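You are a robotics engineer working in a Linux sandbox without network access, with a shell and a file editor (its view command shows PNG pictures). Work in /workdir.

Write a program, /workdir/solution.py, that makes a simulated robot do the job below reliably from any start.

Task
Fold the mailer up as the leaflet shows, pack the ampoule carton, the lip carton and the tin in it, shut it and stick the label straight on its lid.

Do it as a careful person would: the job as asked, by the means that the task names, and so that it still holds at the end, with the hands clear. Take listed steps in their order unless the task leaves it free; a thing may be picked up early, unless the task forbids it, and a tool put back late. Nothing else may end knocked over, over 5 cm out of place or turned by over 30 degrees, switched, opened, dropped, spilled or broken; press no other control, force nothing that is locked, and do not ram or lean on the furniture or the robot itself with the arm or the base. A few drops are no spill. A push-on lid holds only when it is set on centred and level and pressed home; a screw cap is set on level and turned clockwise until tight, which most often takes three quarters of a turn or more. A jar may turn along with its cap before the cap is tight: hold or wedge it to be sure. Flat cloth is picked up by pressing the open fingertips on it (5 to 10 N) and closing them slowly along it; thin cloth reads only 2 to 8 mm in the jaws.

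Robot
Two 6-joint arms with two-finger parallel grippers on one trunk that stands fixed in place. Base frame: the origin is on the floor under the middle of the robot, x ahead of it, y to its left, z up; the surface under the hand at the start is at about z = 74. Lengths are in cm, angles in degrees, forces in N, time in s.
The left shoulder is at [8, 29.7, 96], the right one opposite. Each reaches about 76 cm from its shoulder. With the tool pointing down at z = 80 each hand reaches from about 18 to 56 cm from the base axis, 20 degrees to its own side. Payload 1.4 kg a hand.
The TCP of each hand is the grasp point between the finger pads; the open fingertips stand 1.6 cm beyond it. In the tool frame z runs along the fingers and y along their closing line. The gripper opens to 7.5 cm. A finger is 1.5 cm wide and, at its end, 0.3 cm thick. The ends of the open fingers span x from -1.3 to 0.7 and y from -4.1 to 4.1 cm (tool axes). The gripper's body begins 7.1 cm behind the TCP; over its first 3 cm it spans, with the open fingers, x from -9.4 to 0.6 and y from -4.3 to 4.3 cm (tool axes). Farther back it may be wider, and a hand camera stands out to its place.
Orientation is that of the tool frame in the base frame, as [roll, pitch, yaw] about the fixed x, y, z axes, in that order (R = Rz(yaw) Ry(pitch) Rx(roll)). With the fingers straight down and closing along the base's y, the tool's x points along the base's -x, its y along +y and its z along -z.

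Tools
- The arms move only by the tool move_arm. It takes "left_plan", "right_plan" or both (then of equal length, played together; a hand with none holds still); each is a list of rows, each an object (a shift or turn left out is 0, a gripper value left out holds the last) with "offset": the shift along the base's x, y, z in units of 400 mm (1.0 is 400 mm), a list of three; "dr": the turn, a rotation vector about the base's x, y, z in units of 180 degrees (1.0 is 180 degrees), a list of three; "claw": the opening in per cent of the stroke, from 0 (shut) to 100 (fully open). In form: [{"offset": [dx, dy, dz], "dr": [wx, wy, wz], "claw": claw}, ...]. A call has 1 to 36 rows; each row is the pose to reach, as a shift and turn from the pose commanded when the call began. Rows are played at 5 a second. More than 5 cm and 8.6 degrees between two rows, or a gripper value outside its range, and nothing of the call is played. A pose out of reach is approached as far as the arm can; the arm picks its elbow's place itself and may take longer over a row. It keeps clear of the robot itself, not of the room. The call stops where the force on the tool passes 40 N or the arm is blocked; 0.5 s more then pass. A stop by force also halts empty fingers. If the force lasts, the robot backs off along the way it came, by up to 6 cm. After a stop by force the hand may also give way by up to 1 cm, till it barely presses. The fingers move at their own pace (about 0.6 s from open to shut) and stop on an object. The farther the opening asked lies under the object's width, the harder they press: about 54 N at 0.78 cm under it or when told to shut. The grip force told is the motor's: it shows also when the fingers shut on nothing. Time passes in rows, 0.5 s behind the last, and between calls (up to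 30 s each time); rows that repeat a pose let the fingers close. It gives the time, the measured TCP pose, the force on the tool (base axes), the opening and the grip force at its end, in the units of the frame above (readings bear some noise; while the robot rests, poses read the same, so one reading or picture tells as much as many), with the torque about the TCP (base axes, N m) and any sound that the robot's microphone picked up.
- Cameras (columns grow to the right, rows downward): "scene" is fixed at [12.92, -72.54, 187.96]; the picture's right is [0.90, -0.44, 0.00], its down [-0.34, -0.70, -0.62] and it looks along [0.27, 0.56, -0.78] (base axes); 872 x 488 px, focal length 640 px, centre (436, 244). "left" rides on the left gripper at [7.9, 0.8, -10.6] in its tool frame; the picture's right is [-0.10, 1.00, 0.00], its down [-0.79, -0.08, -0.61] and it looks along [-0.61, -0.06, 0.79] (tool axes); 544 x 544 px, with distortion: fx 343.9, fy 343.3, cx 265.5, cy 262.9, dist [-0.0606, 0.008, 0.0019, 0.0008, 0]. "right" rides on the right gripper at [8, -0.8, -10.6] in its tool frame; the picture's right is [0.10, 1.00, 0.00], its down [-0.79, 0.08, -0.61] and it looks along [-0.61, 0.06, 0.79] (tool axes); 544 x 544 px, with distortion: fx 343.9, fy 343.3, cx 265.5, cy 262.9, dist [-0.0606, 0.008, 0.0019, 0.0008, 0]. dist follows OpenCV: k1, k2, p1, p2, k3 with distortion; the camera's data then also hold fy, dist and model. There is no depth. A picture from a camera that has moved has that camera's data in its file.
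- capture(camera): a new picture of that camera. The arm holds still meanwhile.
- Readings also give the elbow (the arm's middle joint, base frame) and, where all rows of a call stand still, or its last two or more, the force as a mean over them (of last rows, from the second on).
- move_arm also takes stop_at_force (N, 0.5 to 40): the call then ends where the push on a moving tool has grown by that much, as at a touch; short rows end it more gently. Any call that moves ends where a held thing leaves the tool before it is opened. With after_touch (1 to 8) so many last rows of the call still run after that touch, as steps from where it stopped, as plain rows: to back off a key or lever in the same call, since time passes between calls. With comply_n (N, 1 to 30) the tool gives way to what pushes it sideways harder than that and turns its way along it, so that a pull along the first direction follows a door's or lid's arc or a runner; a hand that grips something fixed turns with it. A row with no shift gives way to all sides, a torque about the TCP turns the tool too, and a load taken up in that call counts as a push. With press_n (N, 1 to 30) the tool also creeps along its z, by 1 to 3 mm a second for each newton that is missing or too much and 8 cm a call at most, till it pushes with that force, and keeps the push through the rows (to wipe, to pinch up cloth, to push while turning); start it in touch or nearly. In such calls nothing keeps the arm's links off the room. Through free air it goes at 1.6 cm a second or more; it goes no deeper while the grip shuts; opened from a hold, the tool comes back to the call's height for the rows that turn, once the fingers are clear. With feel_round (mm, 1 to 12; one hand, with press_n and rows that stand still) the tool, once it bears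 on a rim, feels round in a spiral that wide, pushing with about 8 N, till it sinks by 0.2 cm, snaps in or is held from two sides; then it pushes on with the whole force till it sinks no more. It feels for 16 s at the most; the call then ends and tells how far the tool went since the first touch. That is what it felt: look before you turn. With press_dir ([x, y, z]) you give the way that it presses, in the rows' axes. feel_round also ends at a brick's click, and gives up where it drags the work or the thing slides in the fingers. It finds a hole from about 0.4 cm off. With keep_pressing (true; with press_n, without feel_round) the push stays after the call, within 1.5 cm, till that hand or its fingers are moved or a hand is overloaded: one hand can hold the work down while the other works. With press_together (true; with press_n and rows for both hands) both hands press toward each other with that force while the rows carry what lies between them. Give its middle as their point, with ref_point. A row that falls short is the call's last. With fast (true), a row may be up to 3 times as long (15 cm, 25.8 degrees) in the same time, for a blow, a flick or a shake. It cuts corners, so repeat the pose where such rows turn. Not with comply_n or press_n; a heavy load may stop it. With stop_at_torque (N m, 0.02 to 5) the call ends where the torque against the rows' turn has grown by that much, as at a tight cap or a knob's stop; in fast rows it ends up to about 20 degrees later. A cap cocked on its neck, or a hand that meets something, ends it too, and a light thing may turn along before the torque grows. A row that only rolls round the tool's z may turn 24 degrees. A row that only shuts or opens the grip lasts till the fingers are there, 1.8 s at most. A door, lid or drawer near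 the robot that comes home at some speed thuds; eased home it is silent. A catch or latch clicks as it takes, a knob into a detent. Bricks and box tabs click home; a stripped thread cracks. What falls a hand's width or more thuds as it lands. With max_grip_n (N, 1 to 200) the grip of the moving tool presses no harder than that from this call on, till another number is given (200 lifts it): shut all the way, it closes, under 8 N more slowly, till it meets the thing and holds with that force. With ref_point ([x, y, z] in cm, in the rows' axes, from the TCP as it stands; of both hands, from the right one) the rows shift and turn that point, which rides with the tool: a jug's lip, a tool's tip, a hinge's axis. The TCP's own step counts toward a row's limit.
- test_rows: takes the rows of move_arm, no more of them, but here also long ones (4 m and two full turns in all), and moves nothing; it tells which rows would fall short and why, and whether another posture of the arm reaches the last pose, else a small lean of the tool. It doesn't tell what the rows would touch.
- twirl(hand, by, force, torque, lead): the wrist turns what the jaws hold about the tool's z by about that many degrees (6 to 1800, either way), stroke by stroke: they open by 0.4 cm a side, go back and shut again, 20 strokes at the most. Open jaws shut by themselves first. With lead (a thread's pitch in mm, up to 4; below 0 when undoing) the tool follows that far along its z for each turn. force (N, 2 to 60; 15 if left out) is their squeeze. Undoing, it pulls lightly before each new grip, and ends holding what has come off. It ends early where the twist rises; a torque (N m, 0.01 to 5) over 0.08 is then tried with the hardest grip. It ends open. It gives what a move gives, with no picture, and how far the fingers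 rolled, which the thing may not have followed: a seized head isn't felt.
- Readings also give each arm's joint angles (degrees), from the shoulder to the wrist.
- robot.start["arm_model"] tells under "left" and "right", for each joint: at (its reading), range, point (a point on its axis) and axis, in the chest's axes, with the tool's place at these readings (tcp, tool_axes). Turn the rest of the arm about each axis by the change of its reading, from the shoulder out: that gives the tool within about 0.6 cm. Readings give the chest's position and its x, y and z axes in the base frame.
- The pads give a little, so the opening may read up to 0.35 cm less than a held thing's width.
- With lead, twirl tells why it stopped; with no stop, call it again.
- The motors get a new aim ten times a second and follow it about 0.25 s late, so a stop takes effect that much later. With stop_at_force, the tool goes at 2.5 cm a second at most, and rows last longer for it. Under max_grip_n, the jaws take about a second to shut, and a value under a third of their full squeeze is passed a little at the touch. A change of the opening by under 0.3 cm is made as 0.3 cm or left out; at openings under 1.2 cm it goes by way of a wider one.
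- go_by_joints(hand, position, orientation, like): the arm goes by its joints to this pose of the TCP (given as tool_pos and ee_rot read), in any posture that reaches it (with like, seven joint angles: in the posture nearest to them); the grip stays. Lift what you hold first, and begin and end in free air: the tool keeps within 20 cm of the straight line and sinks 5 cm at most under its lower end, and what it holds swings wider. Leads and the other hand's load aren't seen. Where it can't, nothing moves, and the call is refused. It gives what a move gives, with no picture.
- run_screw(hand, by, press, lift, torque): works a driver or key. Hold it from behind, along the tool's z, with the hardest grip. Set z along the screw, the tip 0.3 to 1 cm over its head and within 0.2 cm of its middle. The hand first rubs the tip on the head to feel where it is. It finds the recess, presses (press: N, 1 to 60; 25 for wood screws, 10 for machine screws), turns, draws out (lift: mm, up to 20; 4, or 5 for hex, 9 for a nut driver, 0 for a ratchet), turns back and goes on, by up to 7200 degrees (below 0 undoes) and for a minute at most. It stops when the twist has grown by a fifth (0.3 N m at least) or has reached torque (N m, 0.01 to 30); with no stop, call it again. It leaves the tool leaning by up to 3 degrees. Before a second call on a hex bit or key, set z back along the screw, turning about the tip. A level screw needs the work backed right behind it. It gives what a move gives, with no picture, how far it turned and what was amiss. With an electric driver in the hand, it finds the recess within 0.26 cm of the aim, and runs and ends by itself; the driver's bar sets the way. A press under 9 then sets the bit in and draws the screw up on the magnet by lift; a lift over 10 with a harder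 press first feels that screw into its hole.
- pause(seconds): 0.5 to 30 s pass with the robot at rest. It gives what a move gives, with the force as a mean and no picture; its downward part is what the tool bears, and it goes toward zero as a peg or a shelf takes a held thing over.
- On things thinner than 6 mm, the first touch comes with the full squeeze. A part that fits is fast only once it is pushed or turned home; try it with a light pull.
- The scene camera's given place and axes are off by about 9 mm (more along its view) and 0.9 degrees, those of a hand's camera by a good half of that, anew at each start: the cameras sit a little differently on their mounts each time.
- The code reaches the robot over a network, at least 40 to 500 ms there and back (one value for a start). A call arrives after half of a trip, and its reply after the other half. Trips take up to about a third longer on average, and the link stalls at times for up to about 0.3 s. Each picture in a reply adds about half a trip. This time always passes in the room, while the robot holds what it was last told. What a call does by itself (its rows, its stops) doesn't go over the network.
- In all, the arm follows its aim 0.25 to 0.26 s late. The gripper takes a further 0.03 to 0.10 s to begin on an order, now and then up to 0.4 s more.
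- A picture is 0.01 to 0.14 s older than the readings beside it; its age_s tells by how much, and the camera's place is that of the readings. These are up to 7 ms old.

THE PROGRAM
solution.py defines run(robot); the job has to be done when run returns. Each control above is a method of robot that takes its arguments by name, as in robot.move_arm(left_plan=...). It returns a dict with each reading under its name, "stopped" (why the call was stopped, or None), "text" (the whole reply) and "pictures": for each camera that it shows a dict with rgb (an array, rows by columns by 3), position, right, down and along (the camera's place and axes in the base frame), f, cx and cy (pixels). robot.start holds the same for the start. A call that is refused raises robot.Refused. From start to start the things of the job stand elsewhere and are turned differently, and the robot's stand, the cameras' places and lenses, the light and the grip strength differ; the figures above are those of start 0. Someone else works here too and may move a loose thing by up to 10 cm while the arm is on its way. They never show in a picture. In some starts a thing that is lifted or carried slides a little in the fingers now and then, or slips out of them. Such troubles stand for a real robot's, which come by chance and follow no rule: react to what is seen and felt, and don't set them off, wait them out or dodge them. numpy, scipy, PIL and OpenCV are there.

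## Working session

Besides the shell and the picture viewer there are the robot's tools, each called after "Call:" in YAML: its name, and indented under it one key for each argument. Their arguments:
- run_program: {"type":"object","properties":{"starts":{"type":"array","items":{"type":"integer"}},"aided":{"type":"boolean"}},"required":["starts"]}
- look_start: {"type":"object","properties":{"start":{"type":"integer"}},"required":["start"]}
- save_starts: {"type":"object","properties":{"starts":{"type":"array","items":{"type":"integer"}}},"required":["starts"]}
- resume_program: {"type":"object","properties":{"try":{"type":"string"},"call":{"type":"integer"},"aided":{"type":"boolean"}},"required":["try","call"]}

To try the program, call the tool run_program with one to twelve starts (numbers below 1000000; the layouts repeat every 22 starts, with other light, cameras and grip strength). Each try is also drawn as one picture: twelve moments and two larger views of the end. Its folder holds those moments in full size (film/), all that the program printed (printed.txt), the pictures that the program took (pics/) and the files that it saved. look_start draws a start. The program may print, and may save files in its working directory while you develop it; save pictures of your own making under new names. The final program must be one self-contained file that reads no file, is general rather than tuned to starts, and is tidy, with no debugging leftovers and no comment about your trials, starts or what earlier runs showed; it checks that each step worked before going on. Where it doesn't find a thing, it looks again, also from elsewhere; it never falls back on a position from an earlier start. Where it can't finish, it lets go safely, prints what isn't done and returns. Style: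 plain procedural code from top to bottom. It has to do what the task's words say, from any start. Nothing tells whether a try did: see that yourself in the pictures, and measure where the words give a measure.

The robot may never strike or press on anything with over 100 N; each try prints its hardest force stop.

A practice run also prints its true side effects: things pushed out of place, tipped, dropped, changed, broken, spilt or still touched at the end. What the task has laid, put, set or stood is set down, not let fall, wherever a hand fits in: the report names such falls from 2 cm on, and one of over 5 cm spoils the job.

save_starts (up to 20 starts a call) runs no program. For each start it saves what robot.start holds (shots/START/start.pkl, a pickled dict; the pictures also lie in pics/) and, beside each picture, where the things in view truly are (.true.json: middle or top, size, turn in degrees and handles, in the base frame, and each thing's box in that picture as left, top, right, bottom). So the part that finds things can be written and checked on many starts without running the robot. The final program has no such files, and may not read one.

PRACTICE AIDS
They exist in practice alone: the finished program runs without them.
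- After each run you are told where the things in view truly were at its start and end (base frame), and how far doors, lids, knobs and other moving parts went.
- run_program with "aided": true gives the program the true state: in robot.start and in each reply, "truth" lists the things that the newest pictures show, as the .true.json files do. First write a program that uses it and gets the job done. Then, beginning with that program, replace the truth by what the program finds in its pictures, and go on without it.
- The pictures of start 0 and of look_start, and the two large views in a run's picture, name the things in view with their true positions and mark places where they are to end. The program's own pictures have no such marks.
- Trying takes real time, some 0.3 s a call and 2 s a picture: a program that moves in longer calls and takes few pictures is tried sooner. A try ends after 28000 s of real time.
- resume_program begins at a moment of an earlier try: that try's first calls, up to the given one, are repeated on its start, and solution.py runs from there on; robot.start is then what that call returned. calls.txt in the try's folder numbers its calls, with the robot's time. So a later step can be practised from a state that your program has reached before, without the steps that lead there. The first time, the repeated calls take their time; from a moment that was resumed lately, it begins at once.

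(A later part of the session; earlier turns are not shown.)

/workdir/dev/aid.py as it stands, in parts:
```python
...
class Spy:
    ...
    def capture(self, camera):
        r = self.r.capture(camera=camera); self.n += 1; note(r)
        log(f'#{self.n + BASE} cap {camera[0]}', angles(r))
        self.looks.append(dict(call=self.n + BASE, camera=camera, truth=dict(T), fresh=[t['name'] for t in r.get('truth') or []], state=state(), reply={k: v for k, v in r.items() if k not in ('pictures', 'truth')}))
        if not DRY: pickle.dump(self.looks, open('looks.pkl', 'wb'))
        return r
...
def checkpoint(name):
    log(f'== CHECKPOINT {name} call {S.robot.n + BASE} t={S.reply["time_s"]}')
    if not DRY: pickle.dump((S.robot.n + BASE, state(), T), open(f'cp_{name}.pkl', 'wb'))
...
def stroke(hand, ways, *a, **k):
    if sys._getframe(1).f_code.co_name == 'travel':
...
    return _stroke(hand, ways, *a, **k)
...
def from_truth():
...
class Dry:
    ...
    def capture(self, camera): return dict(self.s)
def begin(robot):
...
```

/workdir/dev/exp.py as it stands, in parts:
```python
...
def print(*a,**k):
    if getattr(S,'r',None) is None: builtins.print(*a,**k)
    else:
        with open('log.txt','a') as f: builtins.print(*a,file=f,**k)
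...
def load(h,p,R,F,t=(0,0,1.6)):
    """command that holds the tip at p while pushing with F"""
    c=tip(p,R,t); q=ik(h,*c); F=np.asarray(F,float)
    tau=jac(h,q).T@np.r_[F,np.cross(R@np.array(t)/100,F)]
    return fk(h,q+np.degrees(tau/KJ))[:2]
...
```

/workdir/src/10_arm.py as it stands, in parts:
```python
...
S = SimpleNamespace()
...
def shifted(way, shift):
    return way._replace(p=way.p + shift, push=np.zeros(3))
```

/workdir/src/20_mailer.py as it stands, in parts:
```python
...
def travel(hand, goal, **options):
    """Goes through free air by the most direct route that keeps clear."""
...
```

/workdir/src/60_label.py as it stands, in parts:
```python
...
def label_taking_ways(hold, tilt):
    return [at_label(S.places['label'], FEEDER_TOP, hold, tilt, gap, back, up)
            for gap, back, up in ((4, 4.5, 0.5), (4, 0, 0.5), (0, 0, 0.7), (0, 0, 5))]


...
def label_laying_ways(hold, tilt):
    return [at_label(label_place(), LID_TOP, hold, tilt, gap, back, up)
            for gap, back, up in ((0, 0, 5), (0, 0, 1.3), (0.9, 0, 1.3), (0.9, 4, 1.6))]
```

```bash
cd /workdir && cat src/50_pack.py src/55_lid.py src/60_label.py dev/aid.py dev/truthlook.py dev/p3.py dev/t1.py dev/t6.py dev/t7.py dev/t9.py dev/t10.py dev/mk dev/lg
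```

```text
# ---------------------------------------------------------------- packing

# Length, width and height, in the order of packing.
GOODS = {'ampoule carton': (11.5, 5.2, 1.6), 'lip carton': (8.5, 4.6, 1.6), 'tin': (5.6, 5.6, 1.7)}
TRAY_FLOOR = 0.4
STACK_V = 1.0


def on_thing(hand, pose, bottom, hold, tilt, gap, up=0.0, down=0.0):
    """A waypoint with the fingers across a thing's width. The hold is the hand's lean and its place along the thing."""
    R = about(X, tilt) @ tool(hold[0], spin=90)
    place = (hold[1], -0.6 * up * np.tan(np.radians(tilt)), bottom + 0.3 + dip(R) + 2.4 * abs(R[2, 1]) + up)
    return at(hand, place, R, gap, (0, 0, -down), pose=pose)


def taking_ways(hand, name, hold, turn, tilt):
    wide = min(GOODS[name][1] + 1.8, FULL_GAP)
    return [on_thing(hand, S.goods[name] + (0, 0, turn), TRAY_FLOOR, hold, tilt, gap, up)
            for gap, up in ((wide, 7), (wide, 2.2), (wide, 0), (0, 0), (0, 9))]


def laying_ways(hand, name, level, hold, turn, tilt):
    width = GOODS[name][1]
    pose = np.array([*placed(S.mailer, (0, STACK_V, 0))[:2], S.mailer[2] + turn])
    return [on_thing(hand, pose, level, hold, tilt, gap, up, down) for gap, up, down in
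            ((width, 9.5 - level, 0), (width, 1.2, 0), (width, -0.15, 2), (width + 0.8, 0, 0), (width + 0.8, 9.5 - level, 0))]


def plan_packing(hand, name, level):
    """The hold, and the turn and tilt for taking and for laying, that are the least trouble."""
    long, wide = GOODS[name][:2]
    turns = range(0, 360, 30) if long == wide else (0, 180)
    turns_in_box = (0, -10, 10, 180, 170, 190) if long > 2 * FLOOR_V - 1 else (90, 270, 0, 180)
    cloud, other = obstacles(without=['tray']), standing(OTHER[hand])
    options = []
    for hold in product((25, 35, 45, 15, 0), {0, 0.33 * (long - wide)}):
        take = min((trouble(hand, taking_ways(hand, name, hold, turn, tilt), cloud, other) + 0.6 * abs(tilt), turn, tilt)
                   for turn, tilt in product(turns, (0, 7, -7)))
        lay = min((trouble(hand, laying_ways(hand, name, level, hold, turn, tilt), cloud, other)
                   + 0.2 * abs(tilt) + 0.1 * abs(wrap(turn, 90)), turn, tilt) for turn, tilt in product(turns_in_box, (0, 6, -6, 12, -12)))
        options.append((take[0] + lay[0] + 0.5 * hold[1] + 0.02 * abs(hold[0] - 25), hold, take[1:], lay[1:]))
    log(name, min(options))
    return min(options)[1:]


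def pack(name, level):
    hand = 'left'
    long, wide = GOODS[name][:2]
    hold, take, lay = plan_packing(hand, name, level)
    travel(hand, taking_ways(hand, name, hold, *take)[0])
    look(hand)
    ways = taking_ways(hand, name, hold, *take)
    stroke(hand, ways[:2], cm=2.5, settle=0)
    stroke(hand, ways[2:3], cm=0.8)
    grip(hand, 0, force=18, wait=0.6)
    stroke(hand, ways[4:], cm=2, carrying=True)
    local = np.outer(np.linspace(-1, 1, 3) * (long - wide) / 2 - hold[1], about(Y, hold[0])[:, 0])
    S.load[hand] = np.c_[local, np.full(3, wide / 2)]
    travel(hand, laying_ways(hand, name, level, hold, *lay)[0]._replace(gap=0), carrying=True)
    S.load[hand] = NO_LOAD
    look(hand)
    ways = laying_ways(hand, name, level, hold, *lay)
    stroke(hand, [way._replace(gap=0) for way in ways[:2]], cm=2, carrying=True)
    stroke(hand, [ways[2]._replace(gap=0)], cm=0.5, settle=2)
    grip(hand, ways[3].gap)
    stroke(hand, ways[3:], cm=2)
    look(hand)


def pack_goods():
    level = CARD
    for name, size in GOODS.items():
        pack(name, level)
        level += size[2]


# ---------------------------------------------------------------- the lid

LID_HINGE = np.array([0, FLOOR_V + 0.1, WALL + CARD / 2])
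LID = TUCK_V - LID_V


def on_lid(hand, angle, place, R, gap=0.0, down=0.0, finger=None):
    """A waypoint that is given for the upright lid and has turned forward with it by this angle."""
    turn = about(X, angle)
    return at(hand, LID_HINGE + turn @ place, turn @ R, gap, (0, 0, -down), None if finger is None else turn @ finger)


def hold_lid(hand, avoid):
    """Takes the upright lid from the side, across its flat wing."""
    def make(lean, s):
        R = tool(lean, spin=90)
        return [on_lid(hand, 0, (7.2, 0, s) - back * R[:, 2], R, gap) for back, gap in ((9.5, 4.5), (0, 4.5), (0, 0))]
    chosen = choose(hand, make, obstacles(without=['lid', hand + ' wing']), swept(OTHER[hand], avoid), lean=(62, 55, 68), s=(6, 5))
    arrive({hand: make(**chosen)[0], OTHER[hand]: avoid[0]})
    look(hand)
    stroke(hand, make(**chosen)[:2], cm=2.5)
    grip(hand, 0)


def let_lid_go(hand):
    grip(hand, 3.5)
    stroke(hand, [shifted(S.aim[hand], -9.5 * S.aim[hand].R[:, 2])], cm=2.5, settle=0)


def tuck_flap_ways(hand):
    """The tuck flap is creased only so far that it still springs against the front wall, which keeps the lid shut."""
    def make(lean, u):
        return pinch_fold_ways(hand, LID_HINGE + (u, 0, LID), Z, -Y, tool(lean, spin=90), 5.1, S.folds.get('tuck flap', 0), flat=False)
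    chosen = choose(hand, lambda **choice: joined(make(**choice)), obstacles(without=['tuck flap', 'lid', hand + ' wing']), None,
                    lean=(52, 60, 45), u=(1, 3))
    return lambda: make(**chosen)


def wing_ways(hand):
    def make(lean, s):
        return pinch_fold_ways(hand, LID_HINGE + (WING_U + 0.2, 0, s), X, -Y, tool(lean, spin=90), 3.7, S.folds.get(hand + ' wing', 0))
    chosen = choose(hand, lambda **choice: joined(make(**choice)), obstacles(without=[hand + ' wing', 'lid']), None,
                    lean=(60, 56, 64), s=(5.2, 4.6))
    return lambda: make(**chosen)


def fold_standing(hand, make, pressed):
    """Gives back the waypoints that let the flap go."""
    travel(hand, make().enter[0])
    look(hand)
    ways = make()
    pinch_fold(hand, ways, pressed)
    return ways.leave


def fold_lid_flaps():
    """The right hand keeps hold of its wing, so as to steady the lid."""
    tuck = tuck_flap_ways('right')
    hold_lid('left', joined(tuck()))
    stroke('right', fold_standing('right', tuck, 0))
    expect(tuck_flap=63)
    look('right')
    leave = fold_standing('right', wing_ways('right'), 0.4)
    expect(right_wing=172)
    let_lid_go('left')
    stroke('left', fold_standing('left', wing_ways('left'), 0.8), max_grip_n=200)
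    expect(left_wing=95)
    look('left')
    return leave


def shutting_ways(hand, lean, u):
    """The open fingers sit over the lid's front corner and carry it down; one then presses the lid home."""
    def astride(angle, up=0.0, behind=0.0, force=0.0):
        R = about(X, -min(angle + 8, 28)) @ tool(np.interp(angle, (0, 30), (lean, 20)), spin=90)
        gap = 3.9 / abs(R[1, 1])
        down = 1.3 + gap * abs(R[2, 1]) - 0.5 * abs(R[2, 0])
        return on_lid(hand, angle, (u, CARD / 2 + behind, LID - down + up), R, gap + behind, force, Y)

    def on_top(angle, force, up=0.0):
        return on_lid(hand, angle, (u, CARD / 2 + 0.2 + up, 7.4), about(X, -7 - angle) @ tool(20, spin=90), 4.4, force, Y)
    return SimpleNamespace(
        enter=[astride(0, 6, 1.5), astride(0, 3.5, 1.5), astride(0, 2, 1.5, 3), astride(0, 0.6, 1.5, 4), astride(0, 0.2, 0, 4)],
        carry=[astride(angle, force=np.interp(angle, (15, 35), (5, 2.5))) for angle in (5, 15, 25, 35, 45, 52, 58, 63, 68)],
        press=[on_top(70, 7), on_top(76, 8), on_top(83, 8), on_top(90, 10), on_top(90, 16)],
        leave=[on_top(90, 6), on_top(90, 0), on_top(90, 0, 1.5), on_top(90, 0, 8)])


def shut_lid(hand, leave):
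    chosen = choose(hand, lambda **choice: joined(shutting_ways(hand, **choice)),
                    obstacles(without=['lid', 'tuck flap', 'left wing', 'right wing', 'front wall']), None, lean=(35, 25, 45), u=(2, 4))
    travel(hand, shutting_ways(hand, **chosen).enter[0])
    look(hand)
    ways = shutting_ways(hand, **chosen)
    for way in ways.enter[:3]: stroke(hand, [way])
    stroke(OTHER[hand], leave, max_grip_n=200)
    expect(right_wing=100)
    for way in ways.enter[3:] + ways.carry + ways.press + ways.leave: stroke(hand, [way])
    expect(lid=90, tuck_flap=90)
    look(hand)


# ---------------------------------------------------------------- the label

LABEL_U, LABEL_HALF = 2.1, np.array([3.0, 4.0])
FEEDER_TOP, LID_TOP = 7.5, WALL + CARD


def at_label(pose, height, hold, tilt, gap, back=0.0, up=0.0):
    """A waypoint of the right hand that pinches the label's near end by its faces. The hold is the hand's yaw and spin."""
    R = about(X, -tilt) @ tool(0, 90, -hold[0], hold[1])
    tip = np.array([1.7 * cos_sin(hold[0])[1], 1.3 - LABEL_HALF[1], height + up]) - back * R[:, 2] * (1, 1, 0)
    return at('right', tip, R, gap, pose=pose)


def label_taking_ways(hold, tilt):
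    return [at_label(S.places['label'], FEEDER_TOP, hold, tilt, gap, back, up)
            for gap, back, up in ((4, 4.5, 0.5), (4, 0, 0.5), (0, 0, 0.7), (0, 0, 5))]


def label_place():
    return np.array([*placed(S.mailer, (LABEL_U, 0, 0))[:2], S.mailer[2]])


def label_laying_ways(hold, tilt):
    return [at_label(label_place(), LID_TOP, hold, tilt, gap, back, up)
            for gap, back, up in ((0, 0, 5), (0, 0, 1.3), (0.9, 0, 1.3), (0.9, 4, 1.6))]


# ================================================================ development aids
import builtins, pickle, json, base64, sys, time
np.set_printoptions(precision=2, suppress=True, linewidth=200)
T = {}; QS = []
DRY = __name__ == '__main__'
def log(*a):
    if DRY: builtins.print(*a)
    else:
        with open('log.txt', 'a') as f: builtins.print(*a, file=f)
def note(r):
    for t in r.get('truth') or []: T[t['name']] = t
def short(n): return ''.join(w[0] if w not in ('wing', 'top') else w[0].upper() for w in n.split())
def angles(r):
    d = {t['name'].replace('mailer ', ''): t for t in r.get('truth') or []}
    m = d.get('mailer')
    return (f"{m['centre'][0]},{m['centre'][1]},{m['yaw']:.0f} t{m.get('tilt')} " if m else '') + ' '.join(short(n) + ':%.0f' % t['now'] for n, t in sorted(d.items()) if 'now' in t and abs(t['now']) > 1.5)
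class Spy:
    def __init__(self, robot): self.r = robot; self.start = robot.start; self.n = 0; self.Refused = robot.Refused; self.looks = []
    def move_arm(self, **kw):
        r = self.r.move_arm(**kw); self.n += 1; note(r)
        extra = [l for l in r['text'].split('\n') if l and not l.startswith(('left_', 'right_', 'left joints allow', 'right joints allow', 'time_s', 'chest', 'truth', 'stops so'))]
        if extra or r['stopped']: log('   TEXT', (r['stopped'] or '')[:75], [e[:150] for e in extra if not e.startswith('stopped')], r['left_ft_force'], r['right_ft_force'])
        return r
    def capture(self, camera):
        r = self.r.capture(camera=camera); self.n += 1; note(r)
        log(f'#{self.n + BASE} cap {camera[0]}', angles(r))
        self.looks.append(dict(call=self.n + BASE, camera=camera, truth=dict(T), fresh=[t['name'] for t in r.get('truth') or []], state=state(), reply={k: v for k, v in r.items() if k not in ('pictures', 'truth')}))
        if not DRY: pickle.dump(self.looks, open('looks.pkl', 'wb'))
        return r
    def __getattr__(self, k): return getattr(self.r, k)
def state(): return pickle.loads(pickle.dumps({k: (v if k not in ('aim', 'sent') else {h: tuple(w) for h, w in v.items()}) for k, v in vars(S).items() if k not in ('robot', 'reply')}))
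def checkpoint(name):
    log(f'== CHECKPOINT {name} call {S.robot.n + BASE} t={S.reply["time_s"]}')
    if not DRY: pickle.dump((S.robot.n + BASE, state(), T), open(f'cp_{name}.pkl', 'wb'))
def why(arm, cloud, other):
    c = arm.centres[:arm.real]; d, i = cloud.query(c); d = d - arm.radii; r, b = np.unravel_index(d.argmin(), d.shape)
    loc = (cloud.data[i[r, b]] - placed(S.mailer, np.zeros(3))) @ about(Z, S.mailer[2])
    out = 'cloud %.1f ball %d row %d/%d at %s' % (d.min(), b, r, arm.real, loc.round(0))
    out += ' table %.1f' % (c[..., 2] - TABLE - arm.radii)[:, :len(ARM_BALLS)].min()
    out += ' beam %.1f' % (np.hypot(np.maximum(arm.centres[:, 5:, 0] - BEAM[0], 0), np.maximum(arm.centres[:, 5:, 2] - BEAM[1], 0)) - arm.radii[5:]).min()
    if other is not None: out += ' arm %.1f' % min((length(arm.centres[:, :, None] - o[None, None]) - arm.radii[:, None] - other.radii).min() for o in other.centres)
    return out
_move, _choose = move, choose
def move(plans, *a, **k):
    ok = _move(plans, *a, **k)
    if not DRY and ok:
        for h in plans: QS.append((h, loaded_joints(h, [S.aim[h]]), loaded_joints(h, [S.sent[h]])[0], S.lead[h], S.reply[h + '_joint angles'], S.aim[h].push))
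        pickle.dump(QS, open('qs.pkl', 'wb'))
    f = sys._getframe(1); names = []
    while f and len(names) < 2:
        if f.f_code.co_name not in ('stroke', 'grip', 'together'): names.append(f'{f.f_code.co_name}:{f.f_lineno}')
        f = f.f_back
    if VERBOSE and not DRY and (VERBOSE > 1 or not names[0].startswith(('travel', 'let_go')) or not ok):
        B = about(Z, S.mailer[2])
        for h, w in list(plans.items())[:1 if names[0].startswith(('lead_round', 'pinch_fold')) else 2]:
            f1 = lambda v: ' '.join('%.1f' % x for x in v)
            log(f'#{S.robot.n + BASE} {names[0].split(":")[0]} {h[0]} tip {f1(tip_on_mailer(h))} err {f1((reading(h).p - w[-1].p) @ B * (OUTWARD[h], 1, 1))} F {" ".join("%.0f" % x for x in np.array(S.reply[h + "_ft_force"]) @ B * (OUTWARD[h], 1, 1))} g{S.reply[h + "_finger_gap"]} |', angles(S.reply))
    return ok
def choose(hand, make, cloud, other, **choices):
    t = time.time(); c = _choose(hand, make, cloud, other, **choices); ways = make(**c); arm = swept(hand, ways)
    cost = trouble(hand, ways, cloud, other)
    if cost > 3 or (DRY and '-v' in sys.argv):
        log('  choose', sys._getframe(1).f_code.co_name, hand[0], {k: (v if np.ndim(v) < 2 else [i for i, x in enumerate(choices[k]) if x is v][0]) for k, v in c.items()},
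            'cost %.1f margin %.0f q3 %.0f strain %.0f room %.1f (%.1fs)' % (cost, limit_margin(arm.q), arm.q[:, 2].min(), arm.strain, room_for(arm, cloud, other).min(), time.time() - t), why(arm, cloud, other) if room_for(arm, cloud, other).min() < 1 else '')
    return c
_stroke = stroke
def stroke(hand, ways, *a, **k):
    if sys._getframe(1).f_code.co_name == 'travel':
        arm = swept(hand, [S.aim[hand]._replace(push=np.zeros(3)), *ways]); room = room_for(arm, obstacles(), standing(OTHER[hand])).min()
        if room < 1: log('  TRAVEL', hand, sys._getframe(2).f_code.co_name, 'room %.1f margin %.0f' % (room, limit_margin(arm.q)), why(arm, obstacles(), standing(OTHER[hand])))
    return _stroke(hand, ways, *a, **k)
def expect(**k):
    if DRY: S.folds.update({a.replace('_', ' '): b for a, b in k.items()})
def pose_of(t): return np.array([t['centre'][0], t['centre'][1], t['yaw']])
def from_truth():
    if DRY and hasattr(S, 'mailer') and S.goods: return
    S.mailer = pose_of(T['mailer'])
    S.folds.update({n[7:].replace('lid wing', 'wing'): t['now'] for n, t in T.items() if 'now' in t and n.startswith('mailer ')})
    for a, b in (('tray', 'goods tray'), ('feeder', 'label feeder'), ('label', 'label')):
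        if b in T: S.places[a] = pose_of(T[b])
    if 'feeder' not in S.places: S.places['feeder'] = np.r_[placed(S.places['label'], (0, 4.3, 0))[:2], S.places['label'][2]]
    if 'tray' not in S.places: S.places['tray'] = np.array([T['tin']['centre'][0] + 3.2, T['tin']['centre'][1], -90])
    for n, turn in (('ampoule carton', 90), ('lip carton', 0), ('tin', 0)):
        if n in T: S.goods[n] = pose_of(T[n]) + (0, 0, turn)
    S.edge = S.places['label'][0] - 21.5
class Dry:
    Refused = RuntimeError
    def __init__(self, start):
        self.start = pickle.load(open(f'/workdir/shots/{start}/start.pkl', 'rb')); self.time = 0; self.pics = 0
        self.start['truth'] = sum((json.load(open(f'/workdir/shots/{start}/pics/000_{c}.true.json'))['things'] for c in ('scene', 'left', 'right')), [])
        self.s = {k: v for k, v in self.start.items() if k != 'truth'}; self.s['text'] = ''
    def move_arm(self, **kw):
        for h in HANDS:
            for r in kw.get(h + '_plan', [])[-1:]:
                self.s[h + '_tool_pos'] = np.array(self.s[h + '_tool_pos']) + 40 * np.array(r['offset'])
                self.s[h + '_ee_rot'] = Rotation.from_matrix(turned(180 * np.array(r['dr'])) @ Rotation.from_euler('xyz', self.s[h + '_ee_rot'], degrees=True).as_matrix()).as_euler('xyz', degrees=True)
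                self.s[h + '_finger_gap'] = r['claw'] * 0.075; n = len(kw[h + '_plan'])
        self.s['time_s'] = round(self.s['time_s'] + 0.8 + 0.2 * n, 1)
        return dict(self.s)
    def capture(self, camera): return dict(self.s)
def begin(robot):
    global BASE
    S.robot = Spy(robot); S.reply = robot.start; note(robot.start)
    S.aim, S.sent, S.lead, S.folds, S.places = {}, {}, {}, {}, {}; S.clicks = 0; S.load = {h: NO_LOAD for h in HANDS}; S.goods = {}
    S.slip, S.twist = {h: np.zeros(3) for h in HANDS}, {h: np.eye(3) for h in HANDS}
    for h in HANDS: start_from_reading(h, robot.start[h + '_finger_gap'])
    if RESUME:
        BASE, st, t = pickle.loads(base64.b64decode(RESUME)); T.update(t)
        for k, v in st.items(): setattr(S, k, v if k not in ('aim', 'sent') else {h: Way(*w) for h, w in v.items()})
        if not DRY: note(robot.start)
        else:
            for h, w in S.sent.items(): robot.s.update({h + '_tool_pos': w.p - FINGERTIP * w.R[:, 2], h + '_ee_rot': Rotation.from_matrix(w.R).as_euler('xyz', degrees=True)})
BASE, VERBOSE, RESUME = 0, 1, None
def look(hand):
    S.robot.capture(camera=hand); from_truth()
def find_mailer():
    S.robot.capture(camera='scene'); from_truth()
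if DRY:
    def tip_on_mailer(hand): return (S.aim[hand].p - placed(S.mailer, np.zeros(3))) @ about(Z, S.mailer[2]) * (OUTWARD[hand], 1, 1)
BOX = {'front wall': 89, 'back wall': 89, 'lid': 90, 'tuck flap': 90, **{f'{h} {n}': a for h in HANDS for n, a in (('wing', 90), ('front ear', 90), ('back ear', 90), ('outer wall', 90), ('wall top', 84), ('inner wall', 96))}}
def run(robot):
    begin(robot); from_truth(); S.folds.update(BOX)
    S.mailer = work_pose(max(S.edge + 8, 38))
    out = []
    for hold in product((0, 20, 40, 60, -20, -40), (90, -90)):
        r = []
        for f, without in ((label_taking_ways, ['label', 'feeder']), (label_laying_ways, list(PANELS))):
            c = [(trouble('right', f(hold, t), obstacles(without=without), None), t) for t in (8, 15, 22, 30, 40, 50)]
            r.append(next((t for k, t in c if k < 3), 99))
        if max(r) < 99: out.append(f'{hold[0]},{"+-"[hold[1] < 0]}:{r[0]}/{r[1]}')
    log(S.places['label'], S.mailer, ' '.join(out))
def expect(**k):
    if DRY: S.folds.update({a.replace('_', ' '): b for a, b in k.items()})
def run(robot):
    begin(robot); from_truth()
    lay_straight(max(S.edge + 14.5, 36.5)); checkpoint('straight')
    fold_front_wall(); expect(front_wall=92); checkpoint('front')
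    fold_front_ear('right'); expect(right_front_ear=98)
    fold_front_ear('left'); expect(left_front_ear=98); checkpoint('frontears')
    if S.mailer[0] > max(S.edge + 7, 40) + 2: lay_straight(max(S.edge + 7, 40))
    for h in ('right', 'left'):
        lift_side_flap(h); expect(**{h + ' inner wall': 15, h + ' wall top': 15, h + ' outer wall': 8})
        fold_back_ear(h); expect(**{h + ' back ear': 98})
    checkpoint('flat')
def run(robot):
    global VERBOSE
    begin(robot); from_truth()
    flap = Flap(np.array([5.0, -FLOOR_V, 0]), -Y, WALL); h='right'
    R = tool(0, 0, spin=90)
    R2 = tool(15, 10, spin=90)
    def carry(angle, radius=5.6, F=0, u=6.5):
        c, s = cos_sin(angle)
        f = Flap(np.array([u, -FLOOR_V, 0]), -Y, WALL)
        return at(h, round_hinge(f, angle, radius), R2, push=F * (s * Y + c * Z))
    hold_down('left', [(-1, 3.8), (0, 3.8), (1, 3.8)], joined(pry_ways(h, flap, R)) + [carry(a) for a in (90, 130, 172)], [{'front wall': 90}], force=18)
    stroke('left', [S.aim['left']._replace(push=S.aim['left'].push - 4 * X)])
    VERBOSE = 0
    def tip(): return tip_on_mailer(h) - S.aim[h].gap / 2 * Y
    def say(tag):
        log(tag, S.reply['time_s'], 'tip', tip(), 'F', S.reply['right_ft_force'], 'L', S.reply['left_ft_force'], angles(S.reply), T.get('mailer front wall', {}).get('now'))
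    def way(r, z, inward=0, down=0, lean=0, yaw=12, fwd=11, gap=6):
        R = about(Z, -yaw) @ about(X, fwd) @ tool(lean, spin=90)
        return at(h, flap.hinge + flap.runs * r + (z + 0.5 * abs(R[2, 0])) * Z + 0.55 * (1 - cos_sin(lean)[0]) * X, R, gap, -inward * flap.runs - down * Z, finger=-Y)
    F = 7.5
    for mode in ('cam', 'lift'):
        stroke(h, [way(8.3, 3, lean=-3)], cm=3); look(h)
        stroke(h, [way(8.3, 0.1, lean=-3), way(8.3, 0, 0, 6, lean=-3)], cm=0.8)
        floor = tip()[2] - 3 * np.sin(np.radians(11))
        stroke(h, [way(8.3, floor, 2, 4, -3), way(6.9, floor, 9, 4, -3), way(6.9, floor, F, 4, -3)], cm=0.6); say('pushed')
        edge = np.clip((tip() - flap.hinge) @ flap.runs - flap.span, -0.8, 0.8)
        log('floor edge', floor, edge)
        z, down = (floor, 3) if mode == 'cam' else (floor + 0.8, 0)
        if mode == 'lift': stroke(h, [way(6.8 + edge, z + 0.2, F, down, -3)], settle=0); say('up')
        for lean, yaw in ((18, 12), (38, 12), (38, -15)):
            stroke(h, [way(6.8 + edge, z, F, down, lean, yaw)], settle=0); say('cam')
        look(h)
        for angle in np.arange(12, 73, 12):
            c, s = cos_sin(angle)
            stroke(h, [way(edge + 6.8 * c - 0.1, floor - 0.9 + 6.8 * s, F * (1 - angle / 250), -min(angle / 10, 2), 38 - angle / 3, -15 + angle / 5, 11 + min(angle / 3, 8), 6 - angle / 20)], cm=1.6, settle=0); say('lift')
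            if not DRY and angle > 20 and T['mailer front wall']['now'] < 3: break
        else: break
        stroke(h, [way(6, 6), way(8.3, 6)], cm=2)
    else: return
    checkpoint('up'); look(h)
    c, s = cos_sin(72)
    stroke(h, [way(6.8 * c + 2.5, 7.5, 0, 0, 15, 0, 10, 2.4), way(6.8 * c + 5, 9, 0, 0, 15, 0, 10, 0)]); look(h)
    stroke(h, [carry(20, 8.5), carry(15, 6.5), carry(40, 6, 2), carry(60, 5.6, 3)])
    for angle, F in ((80, 4), (100, 5), (120, 6), (140, 7), (160, 8), (175, 9)):
        stroke(h, [carry(angle, F=F)]); say('carry %d' % angle)
    stroke(h, [carry(175, F=15)]); say('press')
    stroke(h, [carry(175, F=6), carry(150, F=4), carry(120, F=2), carry(95), carry(80), carry(70, 8)]); say('back')
    look(h); let_go('left'); checkpoint('front')
def run(robot):
    begin(robot); from_truth()
    stroke('right', [S.aim['right']._replace(push=-9 * Z)])
    roll_side('left'); checkpoint('roll1')
    stroke('right', [shifted(S.aim['right'], 0)])
    grip('right', 3); stroke('right', [shifted(S.aim['right'], -4 * S.aim['right'].R[:, 2] + 3 * Z), shifted(S.aim['right'], -6 * S.aim['right'].R[:, 2] + 8 * Z)], cm=2); expect(back_wall=84)
    roll_side('right'); checkpoint('roll2')
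    release('left'); release('right'); look('left'); look('right'); park('left'); park('right'); look('left'); look('right'); find_mailer(); checkpoint('box')
BOX = {'front wall': 89, 'back wall': 89, **{f'{h} {n}': a for h in HANDS for n, a in (('front ear', 90), ('back ear', 90), ('outer wall', 90), ('wall top', 84), ('inner wall', 96))}}
def angles(r):
    d = {t['name'].replace('mailer ', ''): t for t in r.get('truth') or []}
    m = d.get('mailer')
    return (f"{m['centre'][0]},{m['centre'][1]},{m['yaw']:.0f} t{m.get('tilt')} " if m else '') + ' '.join(short(n) + ':%.0f' % t['now'] for n, t in sorted(d.items()) if 'now' in t and ('lid' in n or 'tuck' in n))
def run(robot):
    begin(robot); from_truth()
    if DRY and not RESUME:
        S.mailer = work_pose(max(S.edge + 8, 38)); S.folds.update(BOX); log(S.mailer)
        for h in HANDS: S.aim[h] = S.sent[h] = parked(h, 4)
    if not RESUME:
        pack_goods()
        for n in GOODS: DRY or log(n, T[n]["centre"], T[n]["yaw"], T[n]["tilt"])
        checkpoint('packed')
    if BASE < 340: S.leave = [tuple(w) for w in fold_lid_flaps()]; checkpoint('flaps')
    shut_lid('left', [Way(*w) for w in S.leave]); park('left'); park('right'); find_mailer(); checkpoint('shut')
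def run(robot):
    begin(robot); from_truth()
    pack_goods()
    for n in GOODS: DRY or log(n, T[n]["centre"], T[n]["yaw"], T[n]["tilt"])
    park('left'); find_mailer()
    checkpoint('packed')
#!/usr/bin/env python3
"""mk TEST [-r cp.pkl] [-d starts...] [-u]: builds solution.py from src + dev aids, and dry-runs it"""
import sys,glob,base64,subprocess,os
os.chdir('/workdir'); a=sys.argv[1:]
parts=sorted(glob.glob('src/*.py'))+['dev/aid.py']+([] if '-u' in a else ['dev/truthlook.py'])+[a[0]]
s=''.join(open(p).read() for p in parts)
if '-r' in a: s+='RESUME = %r\n'%base64.b64encode(open(a[a.index('-r')+1],'rb').read())
s+='''if DRY:
    run(Dry(int(sys.argv[1]))); print('dry ok', S.reply['time_s'], 's', S.robot.n, 'calls', len(S.robot.looks), 'looks')
'''
open('solution.py','w').write(s); compile(s,'solution.py','exec')
if '-d' in a:
    for k in a[a.index('-d')+1:]:
        if not k.isdigit(): break
        r=subprocess.run(['python3','solution.py',k]+(['-v'] if '-v' in a else []),capture_output=True,text=True)
        print('--- start',k); print('\n'.join(l for l in r.stdout.split('\n') if l and ' cap ' not in l and 'CHECKP' not in l)+r.stderr[-600:])
#!/bin/bash
# lg [run-number-or-dir] [grep pattern]
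cd /workdir; if [ -z "$1" ] || [ "$1" = - ]; then d=$(ls -d runs/* | tail -1); else d=$(ls -d runs/$1* | tail -1); fi; echo $d; grep -E "${2:-.}" $d/log.txt | cut -c1-200; cat $d/printed.txt | tail -8
```

```bash
cd /workdir && sed -i "s/(label_laying_ways, list(PANELS))/(label_laying_ways, [n for n in PANELS if n != 'floor'])/" dev/p3.py && dev/mk dev/p3.py -d 1 2 3 4 5 6 7 8 9 10 11 12 13 14 15 16 17 18 19 20 21 0 | grep -v "^dry ok" | grep -v '^---'
```

```text
[ 47.  -42.6 -90. ] [ 38.  -7. -90.] 0,+:30/40 20,-:15/50 40,-:8/40 -20,+:30/40 -40,+:22/40
[ 41.7 -43.3 -69. ] [ 38.  -6. -90.] 20,-:15/50
[ 41.6 -39.6 -84. ] [ 38.   -3.5 -90. ] 0,+:50/40 40,-:15/40 -20,+:50/40
[ 47.1 -34.2 -70. ] [ 38.    1.5 -90. ] 40,-:22/40 -20,+:40/40
[ 51.3 -42.8 -88. ] [ 38.  -7. -90.] 0,+:30/40 20,+:15/40 20,-:8/50 40,-:8/40 -20,+:30/40 -40,+:22/40
[ 56.7 -49.5 -88. ] [ 43.2 -18.5 -90. ] 0,+:15/30 0,-:8/40 20,+:8/40 20,-:8/40 -20,+:22/22 -40,+:15/8
[ 51.3 -34.9 -87. ] [ 38.   0. -90.] 0,+:30/40 20,+:22/40 40,-:8/40 -20,+:22/40
[ 41.4 -33.4 -70. ] [ 38.    2.5 -90. ] -20,+:50/40
[ 42.1 -36.4 -92. ] [ 38.   0. -90.] 0,+:50/40 40,-:8/40 60,-:40/40 -20,+:40/40
[ 41.8 -27.6 -81. ] [ 38.    7.5 -90. ] 0,+:50/40 20,+:40/40 60,-:30/40 -20,+:40/40
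[ 47.3 -34.1 -83. ] [ 38.  -7. -90.] 0,+:30/40 20,-:15/50 40,-:8/40 -20,+:30/40
[ 55.8 -28.7 -79. ] [ 42.3   0.5 -90. ] 0,+:22/30 20,+:15/30 20,-:8/30 40,+:8/40 40,-:8/40 -20,+:22/22
[ 46.1 -43.4 -93. ] [ 38.   -6.5 -90. ] 0,+:30/40 20,-:22/50 40,-:8/40 -20,+:30/40 -40,+:22/50
[  42.3  -46.7 -100. ] [ 38.  -10.5 -90. ] 0,+:40/40 20,-:40/50 40,-:8/40 -20,+:40/40 -40,+:22/30
[ 41.  -38.1 -79. ] [ 38.   -1.5 -90. ] 40,-:15/40 -20,+:50/40
[ 45.7 -34.3 -93. ] [ 38.   -1.5 -90. ] 0,+:40/40 20,+:30/40 40,-:8/40 60,-:22/40 -20,+:30/40
[  47.2  -43.5 -115. ] [ 38.  -7. -90.] 0,+:30/40 20,+:30/40 20,-:30/50 40,+:30/50 40,-:30/40 60,-:15/40 -20,+:15/40 -40,+:15/40
[ 47. -36. -71.] [ 38.   0. -90.] 40,-:22/40 -20,+:40/40
[ 46.3 -35.6 -87. ] [ 38.    0.5 -90. ] 0,+:40/40 40,-:8/40 -20,+:30/40
[ 45.9 -29.1 -95. ] [ 38.    7.5 -90. ] 0,+:30/40 20,+:40/40 40,+:30/40 60,-:15/40 -20,+:22/40
[ 56.9 -31.7 -93. ] [ 43.4   0.  -90. ] 0,+:22/30 20,+:22/30 20,-:15/30 40,+:15/30 40,-:8/30 60,-:15/30 -20,+:15/15
[  50.7  -33.2 -111. ] [ 38.   0. -90.] 0,+:22/40 20,+:30/40 40,+:30/40 40,-:22/40 60,+:22/50 60,-:15/40 -20,+:8/40
```

```bash
cd /workdir && ls runs/059_start1 runs/059_start1/pics | head -40; python3 - <<'E'
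import json
for c in ('scene','right'):
    for t in json.load(open(f'shots/1/pics/000_{c}.true.json'))['things']:
        if 'label' in t['name'] or 'feeder' in t['name']: print(c,t)
E
```

```text
runs/059_start1:
calls.txt
cp_shut.pkl
film
film.png
log.txt
looks.pkl
pics
printed.txt
qs.pkl
solution.py

runs/059_start1/pics:
432_left.json
432_left.png
434_left.json
434_left.png
461_left.json
461_left.png
464_scene.json
464_scene.png
scene {'name': 'label', 'centre': [47.0, -42.6, 81.5], 'size': [6.0, 8.0, 0.0], 'yaw': -90.0, 'tilt': 0, 'foot_top_z': [81.4, 81.6], 'box': [673, 202, 715, 249]}
scene {'name': 'label feeder', 'centre': [51.3, -42.6, 77.7], 'size': [12.0, 11.8, 7.5], 'yaw': -90.0, 'tilt': 0, 'foot_top_z': [74.0, 81.5], 'box': [638, 169, 729, 243]}
right {'name': 'label', 'centre': [47.0, -42.6, 81.5], 'size': [6.0, 8.0, 0.0], 'yaw': -90.0, 'tilt': 0, 'foot_top_z': [81.4, 81.6], 'box': [232, 281, 293, 337]}
right {'name': 'label feeder', 'centre': [51.3, -42.6, 77.7], 'size': [12.0, 11.8, 7.5], 'yaw': -90.0, 'tilt': 0, 'foot_top_z': [74.0, 81.5], 'box': [207, 262, 316, 368]}
```

```bash
cd /workdir && python3 - <<'E'
from PIL import Image
a=Image.open('shots/1/pics/000_right.png').crop((180,230,350,400)).resize((510,510),Image.LANCZOS)
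b=Image.open('shots/1/pics/000_scene.png').crop((610,140,760,290)).resize((510,510),Image.LANCZOS)
c=Image.new('RGB',(1020,510)); c.paste(a,(0,0)); c.paste(b,(510,0)); c.save('v/feeder.png')
E
ls v | head -50
```

```text
a.png
b.png
defl.py
feeder.png
lay.py
leaf.png
qs.py
reach.py
rect.py
sc0.png
sc12.png
sc18.png
sc6.png
top.py
```

View /workdir/v/feeder.png

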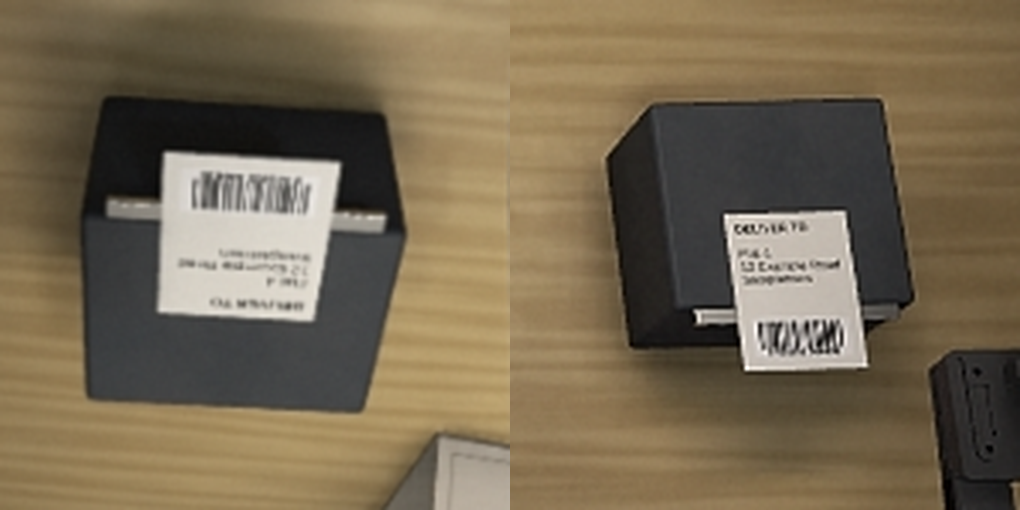

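View /workdir/v/leaf.png

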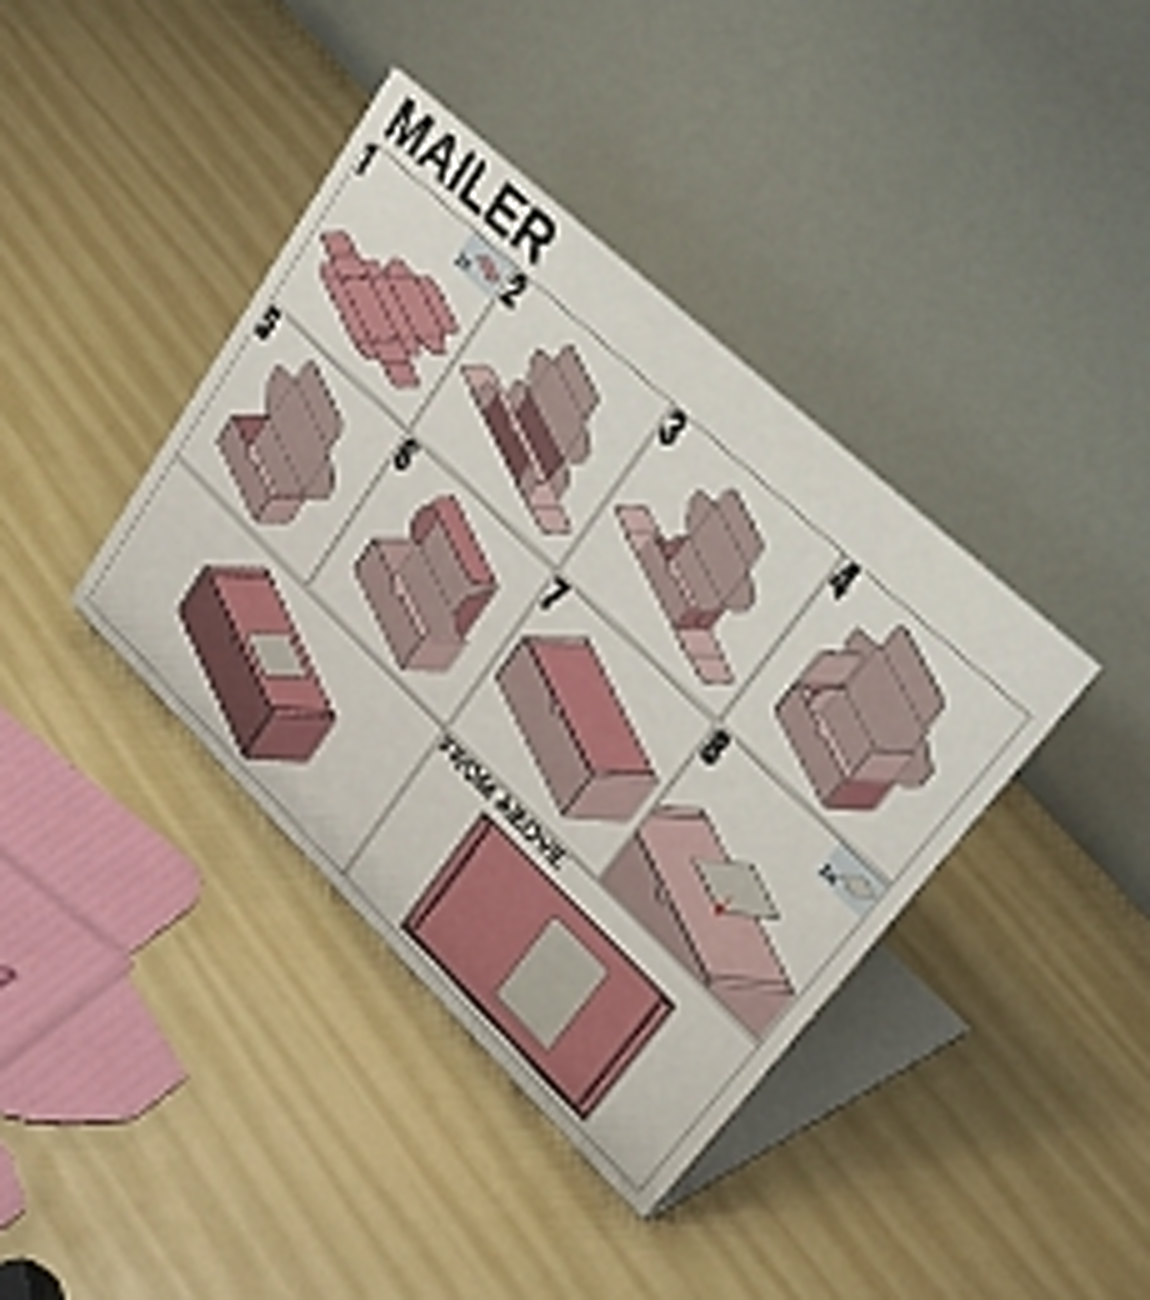

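```bash
cd /workdir && ls runs/059_start1/film; cat runs/059_start1/printed.txt | tail -5; python3 - <<'E'
import pickle
L=pickle.load(open('runs/059_start1/looks.pkl','rb'))
for k,v in L[-1]['truth'].items(): print(k,v)
E
```

```text
00_519s.png
01_519s.png
02_550s.png
03_550s.png
04_579s.png
05_579s.png
06_610s.png
07_610s.png
08_638s.png
09_638s.png
10_638s.png
11_638s.png
mailer {'name': 'mailer', 'centre': [36.4, -6.6, 74.1], 'size': [20.6, 11.3, 0.3], 'yaw': -93.0, 'tilt': 0, 'foot_top_z': [74.0, 74.3]}
ampoule carton {'name': 'ampoule carton', 'centre': [37.6, -6.2, 75.1], 'size': [5.2, 11.5, 1.6], 'yaw': 178.0, 'tilt': 0, 'foot_top_z': [74.3, 75.9]}
mailer inside {'name': 'mailer inside', 'top': [36.8, -6.6, 74.3], 'size': [16.2, 8.6], 'yaw': -93.0}
lip carton {'name': 'lip carton', 'centre': [37.4, -5.9, 76.7], 'size': [8.5, 4.6, 1.6], 'yaw': -3.0, 'tilt': 0, 'foot_top_z': [75.9, 77.5]}
tin {'name': 'tin', 'centre': [37.3, -6.2, 78.3], 'size': [5.6, 5.6, 1.7], 'yaw': -8.0, 'tilt': 0, 'foot_top_z': [77.5, 79.2]}
label {'name': 'label', 'centre': [47.0, -42.6, 81.5], 'size': [6.0, 8.0, 0.0], 'yaw': -90.0, 'tilt': 0, 'foot_top_z': [81.4, 81.6]}
mailer right lid wing {'name': 'mailer right lid wing', 'centre': [36.2, -15.2, 78.3], 'handles': [[35.2, -14.5, 75.7]], 'moves': 'turns', 'axis': [1.0, -0.05, 0.04], 'pivot': [36.2, -15.8, 80.7], 'now': 103.2, 'shut_open': [90.0, 0.0]}
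mailer right wall top {'name': 'mailer right wall top', 'centre': [35.9, -16.6, 81.0], 'moves': 'turns', 'axis': [-1.0, 0.05, 0.0], 'pivot': [35.9, -16.9, 80.9], 'now': 81.7, 'shut_open': [90.0, 0.0]}
mailer lid {'name': 'mailer lid', 'centre': [36.4, -6.6, 80.7], 'moves': 'turns', 'axis': [-0.05, -1.0, 0.0], 'pivot': [41.9, -6.8, 80.9], 'now': 91.4, 'shut_open': [90.0, 0.0]}
mailer left lid wing {'name': 'mailer left lid wing', 'centre': [37.0, 2.6, 78.2], 'handles': [[36.0, 2.7, 75.6]], 'moves': 'turns', 'axis': [-1.0, 0.05, -0.04], 'pivot': [37.0, 2.6, 80.7], 'now': 89.9, 'shut_open': [90.0, 0.0]}
mailer right inner wall {'name': 'mailer right inner wall', 'centre': [36.0, -16.2, 77.7], 'handles': [[36.0, -16.1, 75.1]], 'moves': 'turns', 'axis': [-1.0, 0.05, 0.0], 'pivot': [36.0, -16.2, 81.1], 'now': 97.6, 'shut_open': [90.0, 0.0]}
mailer right outer wall {'name': 'mailer right outer wall', 'centre': [35.9, -16.9, 77.6], 'moves': 'turns', 'axis': [-1.0, 0.05, 0.0], 'pivot': [35.9, -16.9, 74.1], 'now': 89.7, 'shut_open': [90.0, 0.0]}
mailer tuck flap {'name': 'mailer tuck flap', 'centre': [31.0, -6.3, 77.4], 'handles': [[31.1, -6.3, 75.2]], 'moves': 'turns', 'axis': [-0.05, -1.0, 0.0], 'pivot': [31.0, -6.3, 80.5], 'now': 88.3, 'shut_open': [90.0, 0.0]}
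mailer left wall top {'name': 'mailer left wall top', 'centre': [36.9, 3.5, 81.0], 'moves': 'turns', 'axis': [1.0, -0.05, 0.0], 'pivot': [36.9, 3.8, 80.9], 'now': 81.0, 'shut_open': [90.0, 0.0]}
mailer back wall {'name': 'mailer back wall', 'centre': [42.0, -6.8, 77.6], 'moves': 'turns', 'axis': [-0.05, -1.0, 0.0], 'pivot': [42.1, -6.8, 74.1], 'now': 91.1, 'shut_open': [90.0, 0.0]}
mailer right front ear {'name': 'mailer right front ear', 'centre': [32.8, -16.4, 77.4], 'handles': [[34.7, -16.5, 77.1]], 'moves': 'turns', 'axis': [-0.01, 0.0, 1.0], 'pivot': [30.3, -16.3, 77.6], 'now': 89.5, 'shut_open': [90.0, 0.0]}
goods tray {'name': 'goods tray', 'centre': [47.0, 28.4, 74.6], 'size': [13.0, 30.0, 1.3], 'yaw': -90.0, 'tilt': 0, 'foot_top_z': [74.0, 75.3]}
mailer front wall {'name': 'mailer front wall', 'centre': [30.7, -6.3, 77.5], 'moves': 'turns', 'axis': [0.05, 1.0, 0.0], 'pivot': [30.8, -6.3, 74.1], 'now': 89.3, 'shut_open': [90.0, 0.0]}
mailer right back ear {'name': 'mailer right back ear', 'centre': [39.0, -16.7, 77.4], 'handles': [[37.1, -16.6, 76.9]], 'moves': 'turns', 'axis': [0.02, 0.0, -1.0], 'pivot': [41.5, -16.8, 77.6], 'now': 89.5, 'shut_open': [90.0, 0.0]}
mailer left front ear {'name': 'mailer left front ear', 'centre': [33.7, 3.6, 77.4], 'handles': [[35.6, 3.5, 77.1]], 'moves': 'turns', 'axis': [0.01, 0.0, -1.0], 'pivot': [31.2, 3.7, 77.6], 'now': 89.6, 'shut_open': [90.0, 0.0]}
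mailer left back ear {'name': 'mailer left back ear', 'centre': [39.9, 3.3, 77.4], 'handles': [[38.0, 3.4, 76.9]], 'moves': 'turns', 'axis': [-0.02, 0.0, 1.0], 'pivot': [42.5, 3.2, 77.6], 'now': 89.5, 'shut_open': [90.0, 0.0]}
mailer left outer wall {'name': 'mailer left outer wall', 'centre': [36.9, 3.8, 77.6], 'moves': 'turns', 'axis': [1.0, -0.05, 0.0], 'pivot': [36.9, 3.8, 74.1], 'now': 89.7, 'shut_open': [90.0, 0.0]}
mailer left inner wall {'name': 'mailer left inner wall', 'centre': [36.9, 3.1, 77.7], 'handles': [[36.9, 3.0, 75.1]], 'moves': 'turns', 'axis': [1.0, -0.05, 0.0], 'pivot': [36.9, 3.1, 81.1], 'now': 98.3, 'shut_open': [90.0, 0.0]}
label feeder {'name': 'label feeder', 'centre': [51.3, -42.6, 77.7], 'size': [12.0, 11.8, 7.5], 'yaw': -90.0, 'tilt': 0, 'foot_top_z': [74.0, 81.5]}
```

```bash
cd /workdir && cat > dev/t11.py <<'E'
def angles(r):
    d = {t['name']: t for t in r.get('truth') or []}
    return ' '.join(f"{n}:{d[n]['centre']} y{d[n]['yaw']} t{d[n]['tilt']} {d[n]['foot_top_z']} {d[n]['size']}" for n in ('label',) if n in d) + (' m%s' % d['mailer']['centre'] if 'mailer' in d else '')
def run(robot):
    begin(robot); from_truth()
    hold = (0, 90)
    ways = label_taking_ways(hold, 30)
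    travel('right', ways[0]); S.robot.capture(camera='right')
    stroke('right', ways[1:2]); S.robot.capture(camera='right')
    stroke('right', ways[2:3], settle=3); S.robot.capture(camera='right')
    stroke('right', ways[3:4]); S.robot.capture(camera='right'); S.robot.capture(camera='scene')
    del S.places['label']
    ways = label_laying_ways(hold, 40)
    travel('right', shifted(ways[0], 3 * Z)); S.robot.capture(camera='right'); S.robot.capture(camera='left'); S.robot.capture(camera='scene')
    checkpoint('label')
E
dev/mk dev/t11.py -r runs/059_start1/cp_shut.pkl -d 1
```

```text
--- start 1
dry ok 14.0 s 13 calls 8 looks
```

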